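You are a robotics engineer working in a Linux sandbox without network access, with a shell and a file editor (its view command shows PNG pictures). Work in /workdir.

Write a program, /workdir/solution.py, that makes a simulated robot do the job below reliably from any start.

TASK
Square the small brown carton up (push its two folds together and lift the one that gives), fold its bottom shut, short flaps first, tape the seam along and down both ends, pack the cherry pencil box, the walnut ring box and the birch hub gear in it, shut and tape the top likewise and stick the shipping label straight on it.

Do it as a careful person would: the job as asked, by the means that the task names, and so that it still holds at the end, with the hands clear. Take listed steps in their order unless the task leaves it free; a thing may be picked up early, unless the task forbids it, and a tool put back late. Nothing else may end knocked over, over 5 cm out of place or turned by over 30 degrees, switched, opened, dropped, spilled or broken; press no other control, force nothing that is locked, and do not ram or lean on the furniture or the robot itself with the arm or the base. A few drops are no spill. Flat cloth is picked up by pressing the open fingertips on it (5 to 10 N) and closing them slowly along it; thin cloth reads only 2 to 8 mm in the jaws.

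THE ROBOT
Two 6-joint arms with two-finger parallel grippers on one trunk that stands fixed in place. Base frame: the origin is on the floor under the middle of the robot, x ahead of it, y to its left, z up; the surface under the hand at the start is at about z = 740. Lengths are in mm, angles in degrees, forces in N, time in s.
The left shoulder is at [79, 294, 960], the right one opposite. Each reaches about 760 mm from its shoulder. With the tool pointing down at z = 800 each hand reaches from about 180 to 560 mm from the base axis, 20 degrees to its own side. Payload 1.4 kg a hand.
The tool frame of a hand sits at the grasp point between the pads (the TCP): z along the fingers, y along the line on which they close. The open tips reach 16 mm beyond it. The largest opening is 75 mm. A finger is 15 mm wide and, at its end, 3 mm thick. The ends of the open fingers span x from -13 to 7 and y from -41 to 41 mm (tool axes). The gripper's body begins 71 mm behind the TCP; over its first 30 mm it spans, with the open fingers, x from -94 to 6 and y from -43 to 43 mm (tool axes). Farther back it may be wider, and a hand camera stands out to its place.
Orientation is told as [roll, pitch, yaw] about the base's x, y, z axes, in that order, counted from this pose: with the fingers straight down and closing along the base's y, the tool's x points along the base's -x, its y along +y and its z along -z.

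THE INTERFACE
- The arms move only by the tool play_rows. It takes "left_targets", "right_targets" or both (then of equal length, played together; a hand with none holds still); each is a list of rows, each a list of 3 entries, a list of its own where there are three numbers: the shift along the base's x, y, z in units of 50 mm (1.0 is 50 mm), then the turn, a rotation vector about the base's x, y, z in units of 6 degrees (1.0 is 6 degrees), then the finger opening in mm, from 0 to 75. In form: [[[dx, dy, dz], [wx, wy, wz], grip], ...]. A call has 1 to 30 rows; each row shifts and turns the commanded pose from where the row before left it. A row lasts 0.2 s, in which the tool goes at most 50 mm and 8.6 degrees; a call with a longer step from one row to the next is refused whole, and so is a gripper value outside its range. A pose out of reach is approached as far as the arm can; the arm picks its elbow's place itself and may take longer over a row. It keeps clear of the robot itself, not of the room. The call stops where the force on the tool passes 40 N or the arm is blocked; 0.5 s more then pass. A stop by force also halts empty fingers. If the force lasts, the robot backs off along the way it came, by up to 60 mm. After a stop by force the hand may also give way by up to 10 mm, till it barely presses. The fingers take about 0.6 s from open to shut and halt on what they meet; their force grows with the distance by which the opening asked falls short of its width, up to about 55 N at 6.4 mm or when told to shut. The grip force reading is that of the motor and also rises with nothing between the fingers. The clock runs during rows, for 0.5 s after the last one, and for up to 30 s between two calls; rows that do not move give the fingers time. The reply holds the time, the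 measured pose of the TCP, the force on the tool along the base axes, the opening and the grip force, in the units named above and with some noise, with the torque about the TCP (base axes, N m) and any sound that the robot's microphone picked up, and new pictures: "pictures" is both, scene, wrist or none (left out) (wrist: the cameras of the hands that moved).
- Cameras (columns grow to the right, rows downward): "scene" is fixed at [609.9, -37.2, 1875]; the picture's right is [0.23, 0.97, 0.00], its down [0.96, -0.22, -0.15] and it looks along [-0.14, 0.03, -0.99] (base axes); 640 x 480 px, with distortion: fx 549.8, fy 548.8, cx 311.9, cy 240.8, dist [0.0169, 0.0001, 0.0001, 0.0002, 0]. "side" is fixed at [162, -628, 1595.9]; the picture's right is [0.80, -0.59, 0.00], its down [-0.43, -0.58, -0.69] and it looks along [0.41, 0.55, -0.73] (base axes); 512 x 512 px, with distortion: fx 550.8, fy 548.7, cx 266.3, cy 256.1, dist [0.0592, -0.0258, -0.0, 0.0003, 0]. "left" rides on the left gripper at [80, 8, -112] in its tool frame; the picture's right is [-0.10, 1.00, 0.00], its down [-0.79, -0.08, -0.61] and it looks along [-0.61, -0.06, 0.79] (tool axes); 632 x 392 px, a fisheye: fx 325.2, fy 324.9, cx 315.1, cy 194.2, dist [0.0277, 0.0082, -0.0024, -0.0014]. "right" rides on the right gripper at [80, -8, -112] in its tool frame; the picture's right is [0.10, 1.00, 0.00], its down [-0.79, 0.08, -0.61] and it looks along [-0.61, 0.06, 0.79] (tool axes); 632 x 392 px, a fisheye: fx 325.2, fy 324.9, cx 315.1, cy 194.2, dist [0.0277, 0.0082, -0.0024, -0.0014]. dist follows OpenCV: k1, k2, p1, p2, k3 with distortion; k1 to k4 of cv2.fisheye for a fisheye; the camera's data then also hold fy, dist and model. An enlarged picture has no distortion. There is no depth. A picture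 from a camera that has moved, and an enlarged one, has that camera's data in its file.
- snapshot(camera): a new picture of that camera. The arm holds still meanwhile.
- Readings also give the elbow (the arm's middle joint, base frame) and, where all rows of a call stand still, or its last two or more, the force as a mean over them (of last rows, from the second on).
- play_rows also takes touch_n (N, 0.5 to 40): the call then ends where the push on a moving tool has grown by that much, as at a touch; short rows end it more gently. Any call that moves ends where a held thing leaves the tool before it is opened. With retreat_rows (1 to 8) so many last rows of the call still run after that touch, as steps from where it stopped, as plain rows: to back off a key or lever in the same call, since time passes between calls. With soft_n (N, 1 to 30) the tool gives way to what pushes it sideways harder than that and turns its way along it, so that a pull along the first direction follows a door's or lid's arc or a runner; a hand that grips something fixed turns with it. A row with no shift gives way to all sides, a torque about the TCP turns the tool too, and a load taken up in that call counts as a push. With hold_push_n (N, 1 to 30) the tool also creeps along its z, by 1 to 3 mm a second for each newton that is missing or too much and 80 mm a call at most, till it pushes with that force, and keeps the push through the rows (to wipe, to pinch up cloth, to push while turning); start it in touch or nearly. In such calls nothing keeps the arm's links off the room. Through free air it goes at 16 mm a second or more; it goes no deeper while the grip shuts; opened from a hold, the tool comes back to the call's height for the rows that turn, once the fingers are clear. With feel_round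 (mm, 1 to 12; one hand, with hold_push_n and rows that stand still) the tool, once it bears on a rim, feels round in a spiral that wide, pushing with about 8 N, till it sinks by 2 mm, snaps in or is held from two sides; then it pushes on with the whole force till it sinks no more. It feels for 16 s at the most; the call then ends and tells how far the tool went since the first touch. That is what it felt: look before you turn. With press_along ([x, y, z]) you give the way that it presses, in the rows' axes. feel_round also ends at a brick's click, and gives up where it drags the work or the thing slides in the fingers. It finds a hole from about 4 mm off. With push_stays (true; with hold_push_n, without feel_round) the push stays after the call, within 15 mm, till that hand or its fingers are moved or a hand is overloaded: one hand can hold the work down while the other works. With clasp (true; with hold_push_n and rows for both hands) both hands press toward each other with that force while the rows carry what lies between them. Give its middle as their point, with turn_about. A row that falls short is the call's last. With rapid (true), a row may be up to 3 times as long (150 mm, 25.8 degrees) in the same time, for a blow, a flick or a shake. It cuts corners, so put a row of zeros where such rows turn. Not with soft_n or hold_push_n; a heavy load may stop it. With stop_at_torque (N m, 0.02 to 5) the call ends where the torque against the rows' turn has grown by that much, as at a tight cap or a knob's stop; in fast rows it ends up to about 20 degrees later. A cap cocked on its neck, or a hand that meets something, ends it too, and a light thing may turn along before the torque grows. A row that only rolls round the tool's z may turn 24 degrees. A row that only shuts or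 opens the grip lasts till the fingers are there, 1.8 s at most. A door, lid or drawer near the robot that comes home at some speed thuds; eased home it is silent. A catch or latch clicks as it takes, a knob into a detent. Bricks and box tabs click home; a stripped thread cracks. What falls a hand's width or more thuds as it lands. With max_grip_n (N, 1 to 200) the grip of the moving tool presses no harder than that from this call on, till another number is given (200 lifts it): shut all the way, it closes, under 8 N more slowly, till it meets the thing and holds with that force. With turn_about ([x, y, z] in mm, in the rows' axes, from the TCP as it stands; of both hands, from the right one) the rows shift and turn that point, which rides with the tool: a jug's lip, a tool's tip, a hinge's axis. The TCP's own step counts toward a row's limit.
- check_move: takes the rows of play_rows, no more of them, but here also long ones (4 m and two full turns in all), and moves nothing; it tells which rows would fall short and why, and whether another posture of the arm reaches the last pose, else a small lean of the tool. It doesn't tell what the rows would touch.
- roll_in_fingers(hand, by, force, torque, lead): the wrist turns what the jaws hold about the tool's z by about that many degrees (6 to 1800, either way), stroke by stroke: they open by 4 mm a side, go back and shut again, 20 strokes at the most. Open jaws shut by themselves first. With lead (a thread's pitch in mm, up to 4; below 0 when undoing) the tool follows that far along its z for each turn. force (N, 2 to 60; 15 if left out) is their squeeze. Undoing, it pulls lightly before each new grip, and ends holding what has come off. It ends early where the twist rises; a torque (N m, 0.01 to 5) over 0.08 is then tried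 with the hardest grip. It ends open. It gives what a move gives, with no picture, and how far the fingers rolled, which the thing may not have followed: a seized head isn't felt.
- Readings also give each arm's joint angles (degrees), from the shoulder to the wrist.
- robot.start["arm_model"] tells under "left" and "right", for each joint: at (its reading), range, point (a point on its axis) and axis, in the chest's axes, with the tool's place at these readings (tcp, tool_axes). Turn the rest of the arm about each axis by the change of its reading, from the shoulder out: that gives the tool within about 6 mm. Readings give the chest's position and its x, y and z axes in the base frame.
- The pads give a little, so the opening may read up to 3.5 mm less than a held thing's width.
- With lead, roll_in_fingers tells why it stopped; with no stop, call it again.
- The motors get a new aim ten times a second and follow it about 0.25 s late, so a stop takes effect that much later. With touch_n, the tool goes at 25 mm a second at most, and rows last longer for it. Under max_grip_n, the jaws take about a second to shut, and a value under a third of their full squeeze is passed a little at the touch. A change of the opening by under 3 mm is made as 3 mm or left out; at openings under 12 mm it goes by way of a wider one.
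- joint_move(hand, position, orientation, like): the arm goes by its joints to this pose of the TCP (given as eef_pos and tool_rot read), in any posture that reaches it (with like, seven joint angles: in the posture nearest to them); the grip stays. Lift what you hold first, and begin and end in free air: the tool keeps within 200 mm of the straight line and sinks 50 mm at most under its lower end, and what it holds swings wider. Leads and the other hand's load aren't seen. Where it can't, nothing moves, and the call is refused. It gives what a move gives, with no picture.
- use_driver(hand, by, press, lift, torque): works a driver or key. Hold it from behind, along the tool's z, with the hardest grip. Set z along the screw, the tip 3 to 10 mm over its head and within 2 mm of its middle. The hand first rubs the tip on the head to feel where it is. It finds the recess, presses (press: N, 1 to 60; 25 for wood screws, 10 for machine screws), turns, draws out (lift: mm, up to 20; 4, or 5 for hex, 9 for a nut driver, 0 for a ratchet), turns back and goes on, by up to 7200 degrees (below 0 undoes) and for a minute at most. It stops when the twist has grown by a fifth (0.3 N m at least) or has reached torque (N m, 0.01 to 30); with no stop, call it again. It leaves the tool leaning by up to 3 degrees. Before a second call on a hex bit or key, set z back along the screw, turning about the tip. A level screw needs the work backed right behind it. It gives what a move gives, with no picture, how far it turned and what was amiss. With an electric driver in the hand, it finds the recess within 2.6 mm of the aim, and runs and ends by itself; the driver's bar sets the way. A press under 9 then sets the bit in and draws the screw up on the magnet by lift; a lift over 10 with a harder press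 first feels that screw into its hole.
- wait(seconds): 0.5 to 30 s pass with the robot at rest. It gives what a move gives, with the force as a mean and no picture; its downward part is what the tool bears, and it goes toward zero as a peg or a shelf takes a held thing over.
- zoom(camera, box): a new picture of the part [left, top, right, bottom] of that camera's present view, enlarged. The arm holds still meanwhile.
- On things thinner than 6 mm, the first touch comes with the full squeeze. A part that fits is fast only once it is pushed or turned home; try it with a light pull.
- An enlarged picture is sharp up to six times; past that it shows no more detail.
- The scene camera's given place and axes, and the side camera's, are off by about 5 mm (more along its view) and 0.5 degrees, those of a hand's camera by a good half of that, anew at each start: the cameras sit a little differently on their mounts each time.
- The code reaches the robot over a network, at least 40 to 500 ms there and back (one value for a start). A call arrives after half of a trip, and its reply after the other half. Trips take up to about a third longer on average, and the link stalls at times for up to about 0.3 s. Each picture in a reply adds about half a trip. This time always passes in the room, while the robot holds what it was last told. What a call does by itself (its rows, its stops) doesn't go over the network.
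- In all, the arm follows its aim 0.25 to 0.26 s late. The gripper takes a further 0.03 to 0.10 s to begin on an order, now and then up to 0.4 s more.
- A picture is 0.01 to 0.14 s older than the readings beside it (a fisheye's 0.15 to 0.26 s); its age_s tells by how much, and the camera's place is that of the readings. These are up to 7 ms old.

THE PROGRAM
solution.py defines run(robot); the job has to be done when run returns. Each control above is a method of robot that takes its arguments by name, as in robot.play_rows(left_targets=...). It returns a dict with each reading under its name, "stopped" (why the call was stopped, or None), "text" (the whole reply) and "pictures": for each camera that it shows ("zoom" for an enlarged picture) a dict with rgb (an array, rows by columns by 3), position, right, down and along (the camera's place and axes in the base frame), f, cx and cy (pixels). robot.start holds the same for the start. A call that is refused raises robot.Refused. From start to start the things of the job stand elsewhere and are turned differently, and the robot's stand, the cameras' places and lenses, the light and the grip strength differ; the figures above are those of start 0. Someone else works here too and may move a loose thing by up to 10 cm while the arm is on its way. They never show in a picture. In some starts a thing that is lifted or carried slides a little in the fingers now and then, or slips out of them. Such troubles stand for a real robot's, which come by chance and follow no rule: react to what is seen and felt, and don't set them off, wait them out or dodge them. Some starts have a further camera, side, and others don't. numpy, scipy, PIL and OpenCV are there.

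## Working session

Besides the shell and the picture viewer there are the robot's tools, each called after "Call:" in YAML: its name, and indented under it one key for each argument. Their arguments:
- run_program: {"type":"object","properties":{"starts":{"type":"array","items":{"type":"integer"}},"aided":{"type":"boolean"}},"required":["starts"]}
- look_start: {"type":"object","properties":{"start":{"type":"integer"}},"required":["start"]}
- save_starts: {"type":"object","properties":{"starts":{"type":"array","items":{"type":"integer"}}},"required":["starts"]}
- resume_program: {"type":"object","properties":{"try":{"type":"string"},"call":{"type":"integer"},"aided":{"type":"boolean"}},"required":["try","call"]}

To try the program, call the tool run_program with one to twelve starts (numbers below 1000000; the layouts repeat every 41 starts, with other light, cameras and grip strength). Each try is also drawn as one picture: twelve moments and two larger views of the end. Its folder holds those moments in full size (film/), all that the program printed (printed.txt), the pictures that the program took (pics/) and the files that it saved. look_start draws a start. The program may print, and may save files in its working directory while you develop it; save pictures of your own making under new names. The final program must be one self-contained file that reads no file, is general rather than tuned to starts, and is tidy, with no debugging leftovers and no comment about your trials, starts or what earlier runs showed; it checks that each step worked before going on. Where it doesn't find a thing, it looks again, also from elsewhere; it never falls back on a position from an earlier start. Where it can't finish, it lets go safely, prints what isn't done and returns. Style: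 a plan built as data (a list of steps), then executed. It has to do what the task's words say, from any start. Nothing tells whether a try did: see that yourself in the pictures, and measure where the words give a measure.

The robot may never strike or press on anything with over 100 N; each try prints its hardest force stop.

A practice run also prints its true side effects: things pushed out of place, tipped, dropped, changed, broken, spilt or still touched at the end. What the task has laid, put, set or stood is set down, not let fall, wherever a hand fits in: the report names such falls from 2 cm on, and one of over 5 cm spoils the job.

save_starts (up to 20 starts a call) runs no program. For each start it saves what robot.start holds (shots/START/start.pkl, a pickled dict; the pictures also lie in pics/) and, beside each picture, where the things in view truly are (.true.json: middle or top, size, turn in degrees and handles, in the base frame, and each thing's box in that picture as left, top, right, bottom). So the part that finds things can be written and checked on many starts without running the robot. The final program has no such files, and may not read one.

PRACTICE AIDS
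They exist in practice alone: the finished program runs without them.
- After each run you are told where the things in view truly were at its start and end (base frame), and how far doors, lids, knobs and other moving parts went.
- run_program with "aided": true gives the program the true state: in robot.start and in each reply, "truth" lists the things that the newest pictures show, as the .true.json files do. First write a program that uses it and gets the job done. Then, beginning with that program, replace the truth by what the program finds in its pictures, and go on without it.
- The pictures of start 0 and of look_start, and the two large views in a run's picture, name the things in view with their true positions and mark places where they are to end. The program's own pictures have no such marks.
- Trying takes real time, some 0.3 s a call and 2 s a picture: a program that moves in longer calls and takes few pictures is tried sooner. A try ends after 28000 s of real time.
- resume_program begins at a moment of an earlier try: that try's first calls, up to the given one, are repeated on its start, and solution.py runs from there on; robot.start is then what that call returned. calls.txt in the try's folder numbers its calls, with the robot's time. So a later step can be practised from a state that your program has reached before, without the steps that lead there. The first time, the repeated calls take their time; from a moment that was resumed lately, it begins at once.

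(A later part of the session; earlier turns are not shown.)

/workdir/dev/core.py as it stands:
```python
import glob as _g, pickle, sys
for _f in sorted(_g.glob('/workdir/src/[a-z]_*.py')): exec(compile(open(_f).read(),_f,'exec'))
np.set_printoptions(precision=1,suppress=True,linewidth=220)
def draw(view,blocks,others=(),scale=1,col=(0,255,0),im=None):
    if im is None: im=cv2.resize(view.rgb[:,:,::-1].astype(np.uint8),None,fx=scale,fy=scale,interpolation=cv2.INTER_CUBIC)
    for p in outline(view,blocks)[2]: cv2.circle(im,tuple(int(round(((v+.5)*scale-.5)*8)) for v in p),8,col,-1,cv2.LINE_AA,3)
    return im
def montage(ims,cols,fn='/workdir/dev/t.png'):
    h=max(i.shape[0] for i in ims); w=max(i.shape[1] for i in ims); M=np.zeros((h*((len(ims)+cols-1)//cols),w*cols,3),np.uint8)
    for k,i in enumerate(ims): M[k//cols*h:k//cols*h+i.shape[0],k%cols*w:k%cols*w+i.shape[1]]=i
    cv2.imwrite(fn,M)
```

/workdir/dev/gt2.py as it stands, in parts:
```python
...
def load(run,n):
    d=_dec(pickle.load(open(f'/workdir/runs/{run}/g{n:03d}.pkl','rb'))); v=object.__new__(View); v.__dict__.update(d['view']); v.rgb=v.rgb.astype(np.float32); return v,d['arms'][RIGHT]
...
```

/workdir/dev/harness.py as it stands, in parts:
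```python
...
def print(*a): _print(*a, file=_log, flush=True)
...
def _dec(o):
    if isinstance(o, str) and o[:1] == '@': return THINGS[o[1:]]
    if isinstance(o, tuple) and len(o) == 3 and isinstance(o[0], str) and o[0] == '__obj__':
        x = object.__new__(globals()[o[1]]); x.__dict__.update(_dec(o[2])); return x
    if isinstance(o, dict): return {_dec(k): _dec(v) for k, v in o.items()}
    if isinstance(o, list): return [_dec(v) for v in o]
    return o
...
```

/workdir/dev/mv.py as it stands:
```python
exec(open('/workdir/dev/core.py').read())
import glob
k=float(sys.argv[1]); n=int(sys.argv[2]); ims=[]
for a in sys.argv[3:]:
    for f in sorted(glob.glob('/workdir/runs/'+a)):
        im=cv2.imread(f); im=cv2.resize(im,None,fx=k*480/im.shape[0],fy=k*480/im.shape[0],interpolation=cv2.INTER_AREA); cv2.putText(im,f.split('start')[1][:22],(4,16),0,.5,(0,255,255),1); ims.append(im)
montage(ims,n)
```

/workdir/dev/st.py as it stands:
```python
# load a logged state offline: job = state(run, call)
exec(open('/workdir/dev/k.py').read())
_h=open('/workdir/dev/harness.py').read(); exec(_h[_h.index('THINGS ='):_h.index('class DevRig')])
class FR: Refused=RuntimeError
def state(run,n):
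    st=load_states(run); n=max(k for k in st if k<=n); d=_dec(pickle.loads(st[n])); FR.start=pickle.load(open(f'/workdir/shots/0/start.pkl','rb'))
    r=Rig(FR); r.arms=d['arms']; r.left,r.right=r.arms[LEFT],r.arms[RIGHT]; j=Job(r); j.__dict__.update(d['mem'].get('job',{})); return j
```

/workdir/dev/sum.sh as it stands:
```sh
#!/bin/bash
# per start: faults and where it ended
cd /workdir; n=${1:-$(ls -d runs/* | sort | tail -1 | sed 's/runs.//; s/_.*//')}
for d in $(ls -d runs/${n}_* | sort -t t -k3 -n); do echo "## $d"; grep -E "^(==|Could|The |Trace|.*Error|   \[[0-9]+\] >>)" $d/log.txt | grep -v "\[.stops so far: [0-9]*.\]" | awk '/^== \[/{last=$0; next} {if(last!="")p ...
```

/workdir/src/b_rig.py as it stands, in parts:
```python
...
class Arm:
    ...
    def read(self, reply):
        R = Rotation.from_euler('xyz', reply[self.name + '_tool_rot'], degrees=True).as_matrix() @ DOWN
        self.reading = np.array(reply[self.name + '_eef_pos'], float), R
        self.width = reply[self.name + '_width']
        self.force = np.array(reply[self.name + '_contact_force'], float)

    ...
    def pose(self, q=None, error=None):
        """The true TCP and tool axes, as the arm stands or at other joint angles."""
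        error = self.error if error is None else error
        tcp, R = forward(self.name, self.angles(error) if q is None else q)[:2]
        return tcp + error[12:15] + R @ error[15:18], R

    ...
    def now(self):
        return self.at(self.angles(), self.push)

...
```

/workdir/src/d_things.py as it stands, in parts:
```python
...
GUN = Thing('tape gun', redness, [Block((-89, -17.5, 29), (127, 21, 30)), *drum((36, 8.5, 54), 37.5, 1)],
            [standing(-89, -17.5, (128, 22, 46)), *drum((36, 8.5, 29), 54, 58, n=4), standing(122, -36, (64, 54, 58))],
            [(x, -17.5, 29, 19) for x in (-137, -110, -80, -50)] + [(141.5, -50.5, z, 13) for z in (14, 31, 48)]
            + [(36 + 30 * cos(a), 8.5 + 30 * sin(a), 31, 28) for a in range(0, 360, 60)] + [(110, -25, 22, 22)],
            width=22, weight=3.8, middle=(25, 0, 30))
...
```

```bash
cd /workdir; dev/sum.sh 102 170 | grep -v heard
```

```text
## runs/102_start46
== [261] 10 fold the bottom shut, short flaps first, and start the tape t=432.9
== [357] 11 tape the bottom's seam along and down both ends t=None
== [575] 18 fold the top shut, short flaps first, and start the tape t=None
== [695] 19 tape the top's seam along and down both ends t=None
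== [826] 25 press the label down t=None
The label is 0.9 degrees off straight.
== [847] END t=None
## runs/102_start47
== [246] 10 fold the bottom shut, short flaps first, and start the tape t=485.1
== [342] 11 tape the bottom's seam along and down both ends t=None
== [558] 18 fold the top shut, short flaps first, and start the tape t=None
== [669] 19 tape the top's seam along and down both ends t=None
== [769] 25 press the label down t=None
The label is 1.0 degrees off straight.
== [790] END t=None
## runs/102_start49
== [197] 10 fold the bottom shut, short flaps first, and start the tape t=389.5
== [296] 11 tape the bottom's seam along and down both ends t=None
== [538] 18 fold the top shut, short flaps first, and start the tape t=None
   [637] >> ['stopped in row 30 (right hand): the arm was blocked; the commanded pose is now the measured one']
== [655] 19 tape the top's seam along and down both ends t=None
== [771] 25 press the label down t=None
The label is 0.2 degrees off straight.
== [792] END t=None
## runs/102_start52
== [237] 10 fold the bottom shut, short flaps first, and start the tape t=408.1
== [327] 11 tape the bottom's seam along and down both ends t=None
== [539] 18 fold the top shut, short flaps first, and start the tape t=None
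== [656] 19 tape the top's seam along and down both ends t=None
== [755] 25 press the label down t=None
The label is 0.5 degrees off straight.
== [776] END t=None
## runs/102_start62
== [241] 10 fold the bottom shut, short flaps first, and start the tape t=472.3
== [336] 11 tape the bottom's seam along and down both ends t=None
== [519] 17 pack the pencil box t=None
Could not pack the pencil box: the left arm cannot reach there.
The left hand is not clear: the left arm cannot reach there.
Could not pack the pencil box: the pencil box is not to be seen.
== [734] 18 fold the top shut, short flaps first, and start the tape t=None
== [853] 19 tape the top's seam along and down both ends t=None
== [979] 25 press the label down t=None
The label is 0.1 degrees off straight.
== [1000] END t=None
## runs/102_start63
== [176] 10 fold the bottom shut, short flaps first, and start the tape t=349.6
== [268] 11 tape the bottom's seam along and down both ends t=None
== [490] 18 fold the top shut, short flaps first, and start the tape t=None
== [604] 19 tape the top's seam along and down both ends t=None
== [720] 25 press the label down t=None
The label is 0.0 degrees off straight.
== [741] END t=None
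## runs/102_start65
== [196] 10 fold the bottom shut, short flaps first, and start the tape t=372.7
== [288] 11 tape the bottom's seam along and down both ends t=None
== [470] 17 pack the pencil box t=None
Could not pack the pencil box: the left arm cannot reach there.
== [562] 18 fold the top shut, short flaps first, and start the tape t=None
== [674] 19 tape the top's seam along and down both ends t=None
== [776] 25 press the label down t=None
The label is 0.9 degrees off straight.
== [797] END t=None
## runs/102_start68
== [209] 10 fold the bottom shut, short flaps first, and start the tape t=390.4
== [310] 11 tape the bottom's seam along and down both ends t=None
== [524] 18 fold the top shut, short flaps first, and start the tape t=None
== [641] 19 tape the top's seam along and down both ends t=None
== [769] 25 press the label down t=None
The label is 1.1 degrees off straight.
== [790] END t=None
## runs/102_start70
== [218] 10 fold the bottom shut, short flaps first, and start the tape t=444.7
== [310] 11 tape the bottom's seam along and down both ends t=None
== [549] 18 fold the top shut, short flaps first, and start the tape t=None
== [659] 19 tape the top's seam along and down both ends t=None
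== [773] 25 press the label down t=None
The label is 1.0 degrees off straight.
== [794] END t=None
## runs/102_start71
== [228] 10 fold the bottom shut, short flaps first, and start the tape t=390.9
== [326] 11 tape the bottom's seam along and down both ends t=None
== [551] 18 fold the top shut, short flaps first, and start the tape t=None
== [666] 19 tape the top's seam along and down both ends t=None
== [781] 25 press the label down t=None
The label is 1.1 degrees off straight.
== [802] END t=None
## runs/102_start73
== [222] 10 fold the bottom shut, short flaps first, and start the tape t=414.8
== [318] 11 tape the bottom's seam along and down both ends t=None
== [528] 18 fold the top shut, short flaps first, and start the tape t=None
Could not fold the top shut, short flaps first, and start the tape: the move was cut short: stopped in row 15 (right hand): the held thing left the tool; the commanded po
Could not fold the top shut, short flaps first, and start the tape: the tape gun is not to be seen.
Could not fold the top shut, short flaps first, and start the tape: the tape gun is not to be seen.
Could not fold the top shut, short flaps first, and start the tape: the tape gun is not to be seen.
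== GAVE UP
## runs/102_start75
== [212] 10 fold the bottom shut, short flaps first, and start the tape t=353.8
== [306] 11 tape the bottom's seam along and down both ends t=None
== [526] 18 fold the top shut, short flaps first, and start the tape t=None
== [637] 19 tape the top's seam along and down both ends t=None
== [704] 23 take the label off the feeder t=1111.8
   [724] >> ['stopped in row 2 (right hand): the force on the tool passed its limit at 40 N (the readings are from after the stop); the commanded pose is now the measured
Could not take the label off the feeder: the move was cut short: stopped in row 2 (right hand): the force on the tool passed its limit at 40 N (the readings are from afte
== [767] 25 press the label down t=None
The label is 0.7 degrees off straight.
== [788] END t=None
```

```bash
cd /workdir; n=$(grep -n "held thing left" runs/102_start73/log.txt | head -1 | cut -d: -f1); sed -n "$((n-14)),$((n+12))p" runs/102_start73/log.txt | cut -c1-250; python3 dev/mv.py 0.5 6 '102_start4[679]/v*inspect*.png' '102_start[56][25]/v*inspect*.png' '102_start6[38]/v*inspect*.png' '102_start7[015]/v*inspect*.png'
```

```text
[600] far 88.0 t=1021.4
    l p=[394.8 -33 851.3] e=[-1.9 1.3 -1.1] er=[0.4 0.4 -0.1] F=[0.3 0.3 10.3] w=25.6 q=[ 44  26 106  10  93   4]
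    r p=[420.6 -73.8 852.2] e=[-1.6 7 1.4] er=[1.1 0.1 0.4] F=[-0.7 2.3 14] w=0.0 q=[ 16  28 105  24  50 -16]
    C [472.0, 6.0, 792.0] yaw -39.0 tilt 90 bbf=90 lbf=90 rbf=90 btf=90 ftf=90 ltf=91 rtf=90 bw=91 lw=89 rw=89
[606] fit True [422.5 -55.3 -39.5 91.3 90 90.2 91.2 91.3] d=[1.1 -0.4 0.2 -0.4] cnt=[[70, 64], [156, 148]] |s|=2.1 err [-2.1 -1.2 1.5] -0.5
    C [472.0, 6.0, 792.0] yaw -39.0 tilt 90 bbf=90 fbf=90 lbf=90 btf=90 ftf=90 ltf=91 rtf=90 bw=91 lw=89 rw=89
[606] held t=None
    l p=[394.7 -31.3 850] e=[-2 3.1 -0.2] er=[0.7 0.4 0.1] F=[-1 1.8 22.5] w=25.6 q=[ 44  26 106  10  93   4]
    r p=[414.7 -121.5 890.2] e=[-1.4 0.5 -2.7] er=[0.1 0.2 -0.2] F=[0.6 0.9 -2.9] w=0.0 q=[ 11  23 103  38  48 -24]
[611] tape gun True [393.2 -483.8 28.1] d=[2 -2.1 -0.4] cnt=[[43, 42], [87, 87]] |s|=0.9 true [396.0, -483.0, 769.0] 28.0
[619] tape gun True [393.5 -483.6 28.4] d=[0.3 0.2 0.3] cnt=[[33, 32], [94, 90]] |s|=0.4 true [396.0, -483.0, 769.0] 28.0
[622] grip t=1059.5
    r p=[361.6 -522.7 749.7] e=[1.1 -1.4 0.7] er=[-0.4 -0.4 -0] F=[-2.1 1.4 3] w=21.8 q=[-49  36 117  24  75 103]
[624] gun in hand [0.6 1.8 0.2 0] 57 39 [(0, 28.0)]
   [626] >> ['heard: thud', 'stopped in row 15 (right hand): the held thing left the tool; the commanded pose is now the measured one']
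Could not fold the top shut, short flaps first, and start the tape: the move was cut short: stopped in row 15 (right hand): the held thing left the tool; the commanded pose is now the measured one.
[652] tape gun False [583.3 -553.1 -29.9] d=[0 0 0] cnt=[[12, 1], [9, 5]] |s|=0.0 true [422.0, -498.0, 767.0] 166.0
[669] tape gun False [583.3 -553.1 -29.9] d=[0 0 0] cnt=[[14, 1], [9, 5]] |s|=0.1 true [422.0, -498.0, 767.0] 166.0
[670] tape gun False [583.3 -553.1 -29.9] d=[0 0 0] cnt=[[12, 1], [9, 5]] |s|=0.0 true [422.0, -498.0, 767.0] 166.0
[671] tape gun False [573.3 -533.1 -11.9] d=[0 0 0] cnt=[[28, 9], [39, 15]] |s|=0.6 true [422.0, -498.0, 767.0] 166.0
[688] tape gun False [583.3 -553.1 -29.9] d=[0 0 0] cnt=[[14, 1], [9, 5]] |s|=0.0 true [422.0, -498.0, 767.0] 166.0
[689] tape gun False [573.3 -533.1 -11.9] d=[0 0 0] cnt=[[28, 9], [39, 15]] |s|=0.6 true [422.0, -498.0, 767.0] 166.0
[690] tape gun False [573.3 -543.1 -17.9] d=[0 0 0] cnt=[[48, 14], [39, 15]] |s|=1.3 true [422.0, -498.0, 767.0] 166.0
Could not fold the top shut, short flaps first, and start the tape: the tape gun is not to be seen.
[741] tape gun False [583.3 -553.1 -29.9] d=[0 0 0] cnt=[[10, 0], [9, 5]] |s|=0.0 true [422.0, -498.0, 767.0] 166.0
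[742] tape gun False [573.3 -533.1 -11.9] d=[0 0 0] cnt=[[28, 9], [39, 15]] |s|=0.5 true [422.0, -498.0, 767.0] 166.0
[743] tape gun False [573.3 -533.1 -11.9] d=[0 0 0] cnt=[[29, 9], [39, 15]] |s|=0.5 true [422.0, -498.0, 767.0] 166.0
```

View /workdir/dev/t.png

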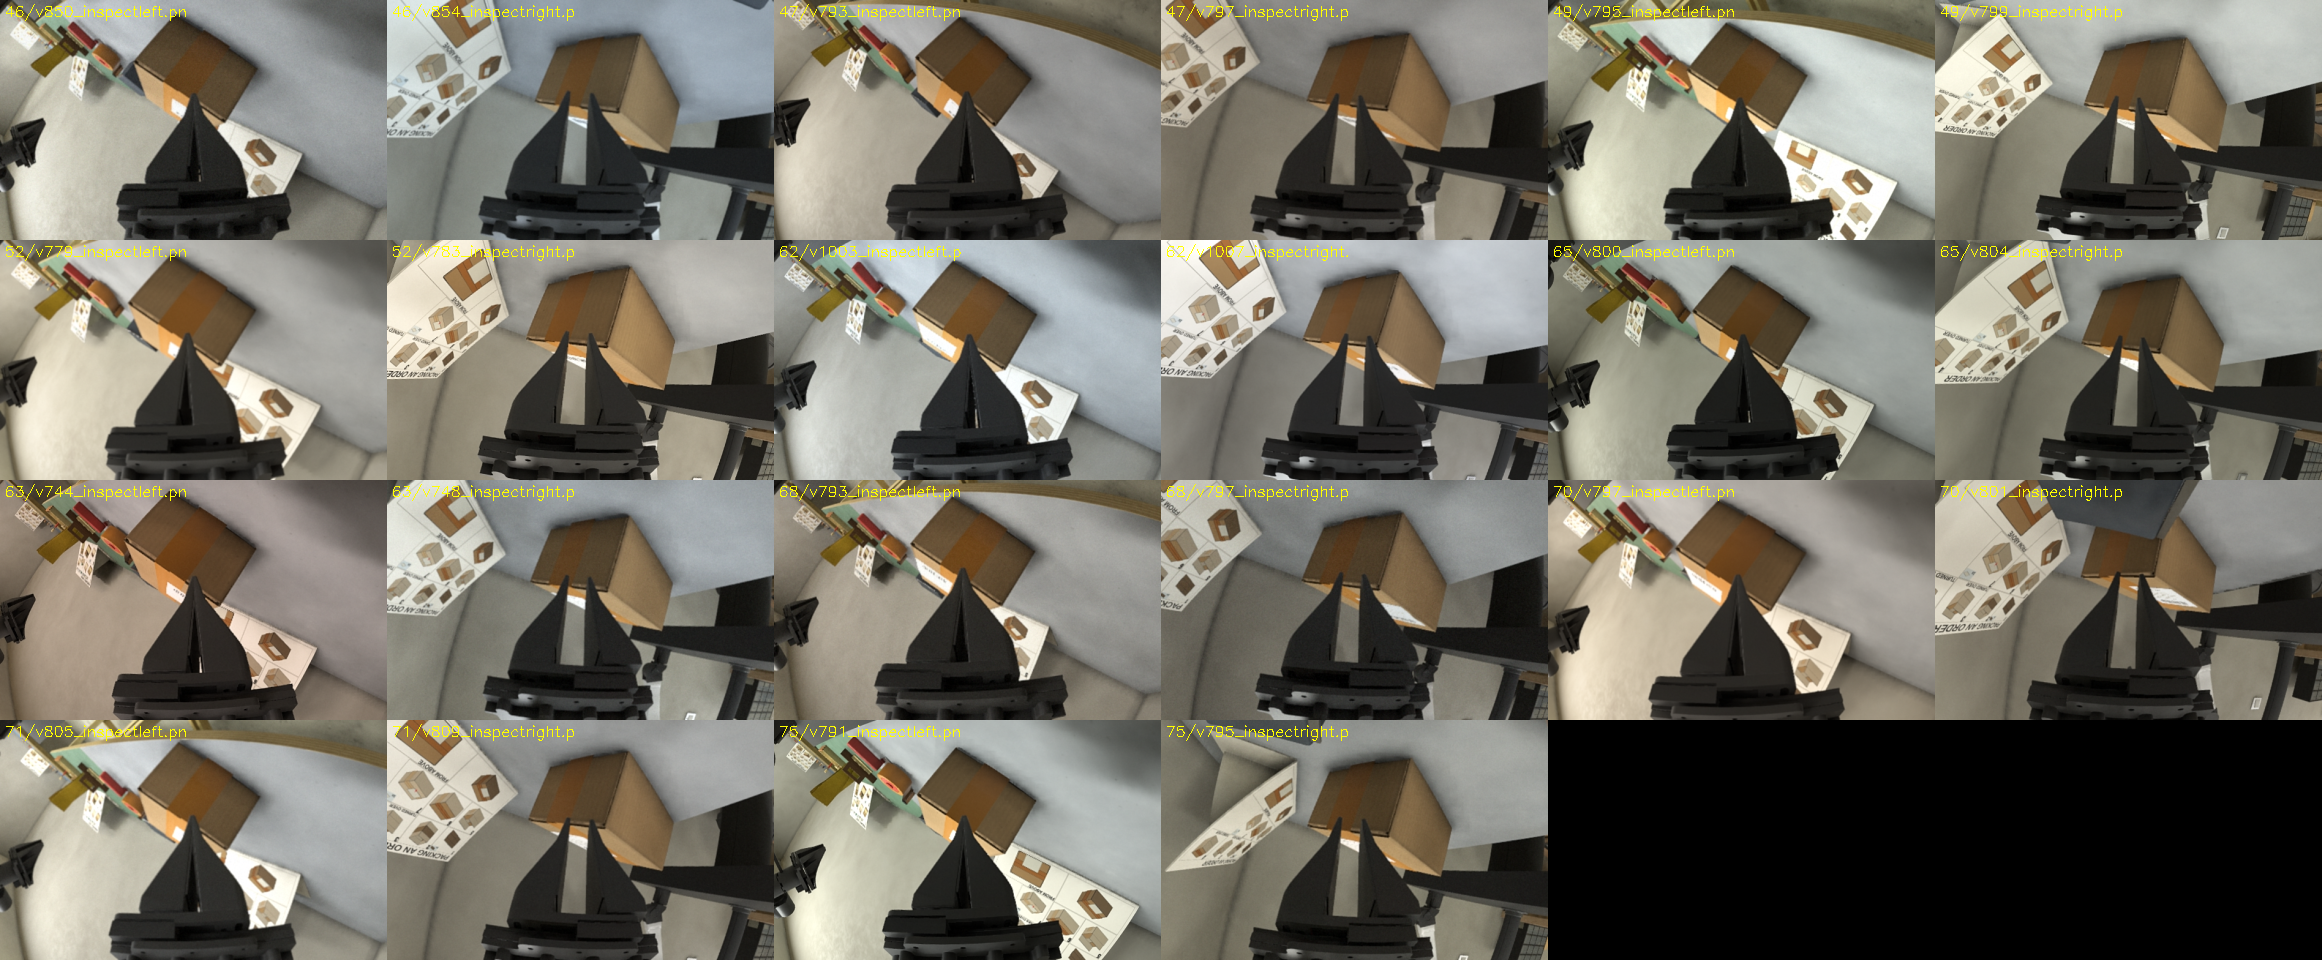

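```bash
cd /workdir; grep -E "^(62[3-9]|63[0-5]) " runs/102_start73/calls.txt | cut -c1-100; ls runs/102_start73/film; ls runs/102_start73/pics | grep png | awk -F_ '$1>618 && $1<660' | tr '\n' ' '; python3 - <<'E'
import pickle
exec(open('/workdir/dev/st.py').read())
d=_dec(pickle.load(open('/workdir/runs/102_start73/t652.pkl','rb'))); print({k:v for k,v in d['truth'].items() if 'gun' in k})
j=state('102_start73',626); print(j.right.now.p, j.right.pose(), j.taken[GUN], j.right.width)
E
grep -l "held thing left" runs/*/log.txt | tr '\n' ' '; grep -c thud runs/09[2-9]*/log.txt runs/10*/log.txt | grep -v ":0"; cat src/e_survey.py
```

```text
623 1061.0 s wait
624 1061.2 s snapshot
625 1064.0 s play_rows
626 1068.1 s play_rows
627 1069.1 s joint_move
628 1070.0 s joint_move
629 1071.4 s play_rows
630 1072.8 s play_rows
631 1074.1 s play_rows
632 1075.7 s play_rows
633 1078.0 s play_rows
634 1081.4 s play_rows
635 1082.8 s wait
00_0s.png
01_191s.png
02_387s.png
03_609s.png
04_766s.png
05_889s.png
06_927s.png
07_1001s.png
08_1138s.png
09_1304s.png
10_1363s.png
11_1457s.png
619_zoom.png 620_right.png 622_scene.png 624_scene.png 626_scene.png 633_zoom.png 634_left.png 638_scene.png 640_scene.png 644_zoom.png 645_right.png 649_zoom.png 650_right.png 657_zoom.png 658_right.png {'red tape gun': {'name': 'red tape gun', 'centre': [422.0, -498.0, 767.0], 'size': [307.0, 125.0, 58.0], 'yaw': 166.0, 'tilt': 176, 'foot_top_z': [727.0, 808.0], 'handles': [[508.0, -537.0, 761.0]]}}
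[ 484.1 -217.1  952.7] (array([ 526.7, -397. , 1006.9]), array([[-0.5,  0.5,  0.7],
       [ 0.8,  0.5,  0.2],
       [-0.3,  0.7, -0.6]])) [array([ 390.6, -480. ,   15.3]), array([ 391.2, -481.7,   28.4]), array([ 393.5, -483.6,   28.4])] 0.0
runs/027_start22/log.txt runs/092_start56/log.txt runs/097_start44/log.txt runs/097_start58/log.txt runs/097_start64/log.txt runs/097_start72/log.txt runs/102_start73/log.txt runs/097_start58/log.txt:1
runs/102_start62/log.txt:1
runs/102_start73/log.txt:1

# ----------------------------------------------------------------------------- the survey

LOOKOUTS = {LEFT: ((-120, 380), (60, 230)), RIGHT: ((-120, -430), (60, -230))}      # places on the table, in its axes


def find_table(job):
    """Finds the placard, and from there the table, whose back and left edges are walls."""
    def fitted(thing, views, guesses, reach):
        found = [search(some, thing.model, guesses, grid(reach, 13), thing.kind, 13)[1] for some in (views, views[:1], views[1:3])]
        return job.eyes.locate(views, thing.model, found, (20, 20, 4), 0.45, kind=thing.kind)

    views = []
    for swing in (0, -25, 12):
        job.go(**dict.fromkeys(HANDS, PARKED - swing * np.eye(6)[0]))
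        views = [job.eyes.look(camera) for camera in ('scene', *HANDS)] + views
        placard = fitted(PLACARD, views, [vec(700, -100, a) for a in range(-48, 49, 6)], 420)
        if placard is not None:
            job.places[PLACARD] = placard
            guesses = [placard - 220 * heading(placard[2]) + a * Z for a in range(-16, 17, 2)]
            job.table = fitted(TABLE_TOP, [view.without(job.things()) for view in views], guesses, 200)
            if job.table is not None:
                return
    raise Fault('the table is not to be seen')


def scan(job, view, thing, yaws):
    """The places on the table where a view may show a thing, each with how well it does."""
    step, view = np.clip(thing.span / 25, 5, 10), job.eyes.updated(view).without(job.loose())
    spots = grid(900, step) + job.table * LEVEL + TABLE * Z
    pixels = view.project(spots + thing.shape[0].c[2] * Z)
    near = ndimage.maximum_filter(np.where(view.hidden, 0, view.image(thing.kind)), 15)
    spots = spots[view.shows(pixels) & (job.margin(spots) > 0) & (sample(near, pixels) > 0.4)]
    tiles = [spots[(spots // 200 == tile).all(1)] for tile in np.unique(spots // 200, axis=0)]
    return [search([view], thing.rough, [vec(*tile.mean(0)[:2], a) for a in yaws], tile - tile.mean(0), thing.kind, step) for tile in tiles]


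def look_round(job, sights):
    views = [job.eyes.look()]
    for hand, spots in LOOKOUTS.items():
        for x, y in spots:
            target = set_down([standing(x, y, STILL)], *job.table)[0].c
            views.append(job.look_from_elsewhere(hand, target, sights.setdefault((x, y), []), distance=(400, 560), height=(45, 85)))
        job.park(hand)
    return views


def discover(job, thing, views, sights):
    """Searches the whole table for a thing, and has a closer look at the likeliest places."""
    yaws = job.table[2] + (np.arange(-54, 55, 6) if thing.period == 360 else np.arange(0, thing.period, 6))
    for looked in range(3):
        found = sorted(((*f, view) for view in views for f in scan(job, view, thing, yaws)), key=lambda f: -f[0])
        for score, job.places[thing], view in [f for f in found if f[0] > 0.45 - 0.06 * looked][:3]:
            if job.fit_thing([view, job.eyes.look(around=thing.model(job.places[thing])[0].c, size=thing.span + 240)], thing, 0.66 - 0.06 * looked):
                return
            del job.places[thing]
        views[:] = views[-5:] + look_round(job, sights)
    raise Fault(f'the {thing.name} is not to be seen')


def survey(job):
    """Finds everything; what is found is left out of the search for the rest."""
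    sights = {}
    views = look_round(job, sights)
    for thing in (FLAT_CARTON, GUN, LABEL, *ITEMS):
        discover(job, thing, views, sights)
    x, y, yaw = job.places.pop(FLAT_CARTON)
    job.box = max((flat_box(x, y, wrap(yaw + a)) for a in (0, 180)), key=lambda box: slots_shown(job, box, views))


def slots_shown(job, box, views):
    """How dark the flat carton is where the slots between its upper flaps should be."""
    points = np.array([[box.at(-35 + off, 3, up) for up in (*range(15, 70, 6), *range(-170, -110, 6))] for off in range(-15, 16)])
    darkness = []
    for view in map(job.eyes.updated, views):
        pixels = view.project(points)
        whole = view.shows(pixels).all(0)
        if whole.sum() > 6:
            profile = sample(view.rgb.sum(-1), pixels[:, whole]).mean(1)
            darkness.append(1 - profile.min() / np.median(profile))
    return np.mean(darkness or [0])
```

```bash
cd /workdir; grep -h -B3 -A2 "held thing left" runs/097_start{44,58,64,72}/log.txt runs/092_start56/log.txt | cut -c1-160 | grep -E "held thing|^==|gun in|label|Could" | head -14; echo; n=$(grep -n "17 pack the pencil" runs/102_start62/log.txt | cut -d: -f1); sed -n "$n,+42p" runs/102_start62/log.txt | grep -v "^    C \|^    r p" | cut -c1-200; python3 dev/mv.py 1 2 '102_start73/pics/644_zoom.png' '102_start73/pics/640_scene.png'
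```

```text
   [82] >> ['stopped in row 7 (left hand): the held thing left the tool; the commanded pose is now the measured one']
Could not move the goods out of the way: the move was cut short: stopped in row 7 (left hand): the held thing left the tool; the commanded pose is now the measu
   [64] >> ['stopped in row 1 (left hand): the held thing left the tool; the commanded pose is now the measured one']
Could not move the goods out of the way: the move was cut short: stopped in row 1 (left hand): the held thing left the tool; the commanded pose is now the measu
Could not pack the ring box: the left arm cannot reach there.
   [644] >> ['heard: thud', 'stopped in row 3 (left hand): the held thing left the tool; the commanded pose is now the measured one']
The left hand is not clear: the move was cut short: stopped in row 3 (left hand): the held thing left the tool; the commanded pose is now the measured one.
== GAVE UP
[285] gun in hand [0.9 2.1 0.4 0] 59 40 [(0, 34.0)]
   [286] >> ['stopped in row 8 (right hand): the held thing left the tool; the commanded pose is now the measured one']
Could not fold the bottom shut, short flaps first, and start the tape: the move was cut short: stopped in row 8 (right hand): the held thing left the tool; the 
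   [682] >> ['stopped in row 8 (right hand): the held thing left the tool; the commanded pose is now the measured one']
Could not put the tape gun back: the move was cut short: stopped in row 8 (right hand): the held thing left the tool; the commanded pose is now the measured one
   [642] >> ['stopped in row 7 (right hand): the held thing left the tool; the commanded pose is now the measured one']

== [519] 17 pack the pencil box t=None
[523] pencil box True [420.4 320.4 -1.1] d=[0.4 0.4 -1.1] cnt=[[57, 57], [56, 56]] |s|=1.4 true [423.0, 320.0, 757.0] -1.0
[529] pencil box True [420.4 319.3 -2] d=[0 -1.1 -0.9] cnt=[[49, 49], [63, 63]] |s|=1.3 true [423.0, 320.0, 757.0] -1.0
[534] grip t=976.8
    l p=[466.2 317.7 755.4] e=[-0.2 -0 -1.7] er=[-0.1 0.2 -0.1] F=[1.3 0.5 -0.4] w=47.5 q=[ -4  29 128 -11  87  -5]
[539] fit True [443.1 -4.9 -90.4 90.3 2 2.6 1.7 1.3] d=[3.8 -13.1 -1.3 -0.1] cnt=[[200, 123], [11, 7]] |s|=0.4 err [-2.4 -6 1.5] -0.4
Could not pack the pencil box: the left arm cannot reach there.
The left hand is not clear: the left arm cannot reach there.
[579] pencil box False [291.5 78.1 36] d=[0 0 0] cnt=[[2, 0], [14, 5]] |s|=0.1 true [287.0, 338.0, 1055.0] 11.0
[580] pencil box False [285.2 78.1 36] d=[0 0 0] cnt=[[2, 0], [12, 0]] |s|=0.0 true [287.0, 338.0, 1055.0] 11.0
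[597] pencil box False [537.2 443.5 78] d=[0 0 0] cnt=[[24, 0], [3, 3]] |s|=0.0 true [287.0, 339.0, 1055.0] 11.0
[598] pencil box False [203.3 475 120] d=[0 0 0] cnt=[[0, 0], [8, 8]] |s|=0.1 true [287.0, 339.0, 1055.0] 11.0
[599] pencil box False [285.2 78.1 36] d=[0 0 0] cnt=[[2, 0], [12, 1]] |s|=0.0 true [287.0, 339.0, 1054.0] 11.0
Could not pack the pencil box: the pencil box is not to be seen.
[650] pencil box True [336.2 484.1 12.9] d=[0.5 2.8 0.9] cnt=[[12, 12], [34, 33]] |s|=0.0 true [284.0, 338.0, 1052.0] 11.0
[651] fit True [443.2 -5.1 -90.3 90.2 1 2.9 1.4 1] d=[0.1 -0.3 0 -0.1] cnt=[[278, 183]] |s|=0.4 err [-2.3 -6.3 1.5] -0.3
[655] fit True [442.8 -8.6 -90.4 87.8 0.9 5.6 1.1 0.7] d=[-0.4 -3.5 -0 -2.4] cnt=[[148, 98], [108, 78]] |s|=1.1 err [-2.8 -13.1 1.5] -0.4
[661] pinch t=1210.5
[669] fit True [429.5 15.8 -91 92.4 0.8 0.1 1.8 0.7] d=[14.5 0.8 -6 4.6] cnt=[[154, 122], [125, 122]] |s|=2.1 err [-2 -0.3 1.5] 0.0
   [671] >> ['heard: thud']
[674] pencil box True [282 339.5 11] d=[-54.1 -144.7 -1.9] cnt=[[82, 82], [52, 52]] |s|=1.5 true [285.0, 338.0, 757.0] 11.0
[678] pencil box True [282.1 339.4 11.1] d=[0.1 -0 0.1] cnt=[[69, 69], [51, 51]] |s|=0.8 true [285.0, 338.0, 757.0] 11.0
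[682] pencil box True [282 339.4 11.1] d=[-0.2 -0 0] cnt=[[58, 58], [56, 56]] |s|=0.6 true [285.0, 338.0, 757.0] 11.0
[685] grip t=1251.2
    l p=[322.1 348.3 752] e=[0.9 1.1 -1] er=[-0.1 0.1 -0.2] F=[4.5 0.9 0.3] w=47.5 q=[-11  27 124  29  90   0]
[696] pencil box True [418.5 323.2 1.5] d=[-1.5 3.2 1.5] cnt=[[56, 56], [55, 55]] |s|=0.7 true [421.0, 322.0, 757.0] 1.0
[702] pencil box True [418.8 322.9 1.2] d=[0.3 -0.3 -0.2] cnt=[[44, 44], [64, 64]] |s|=0.8 true [421.0, 322.0, 757.0] 1.0
[707] grip t=1289.5
    l p=[466.3 324.7 755.9] e=[1.5 0.8 -1.1] er=[0.1 -0.1 0.1] F=[1.8 0.6 0.1] w=47.2 q=[ -4  28 128 -12  88  -3]
[712] fit True [429.6 16 -91.1 92.2 1.4 0.5 1.8 1.1] d=[0.1 0.2 -0.1 -0.2] cnt=[[190, 135], [13, 11]] |s|=0.6 err [-1.9 -0.6 1.5] -0.1
[717] in 110 t=1308.4
    l p=[398.3 -52.8 880.7] e=[-1.9 2.6 1.5] er=[0.4 0.3 0.1] F=[0.9 -1 1.5] w=47.2 q=[ 37  46  64  57  56 -46]
[725] in 55 t=1319.2
    l p=[399 -53.3 821.8] e=[-1.2 2.2 -2.4] er=[0.6 0.6 0.1] F=[0.3 0.1 1.2] w=47.2 q=[ 37  48  72  46  56 -46]
```

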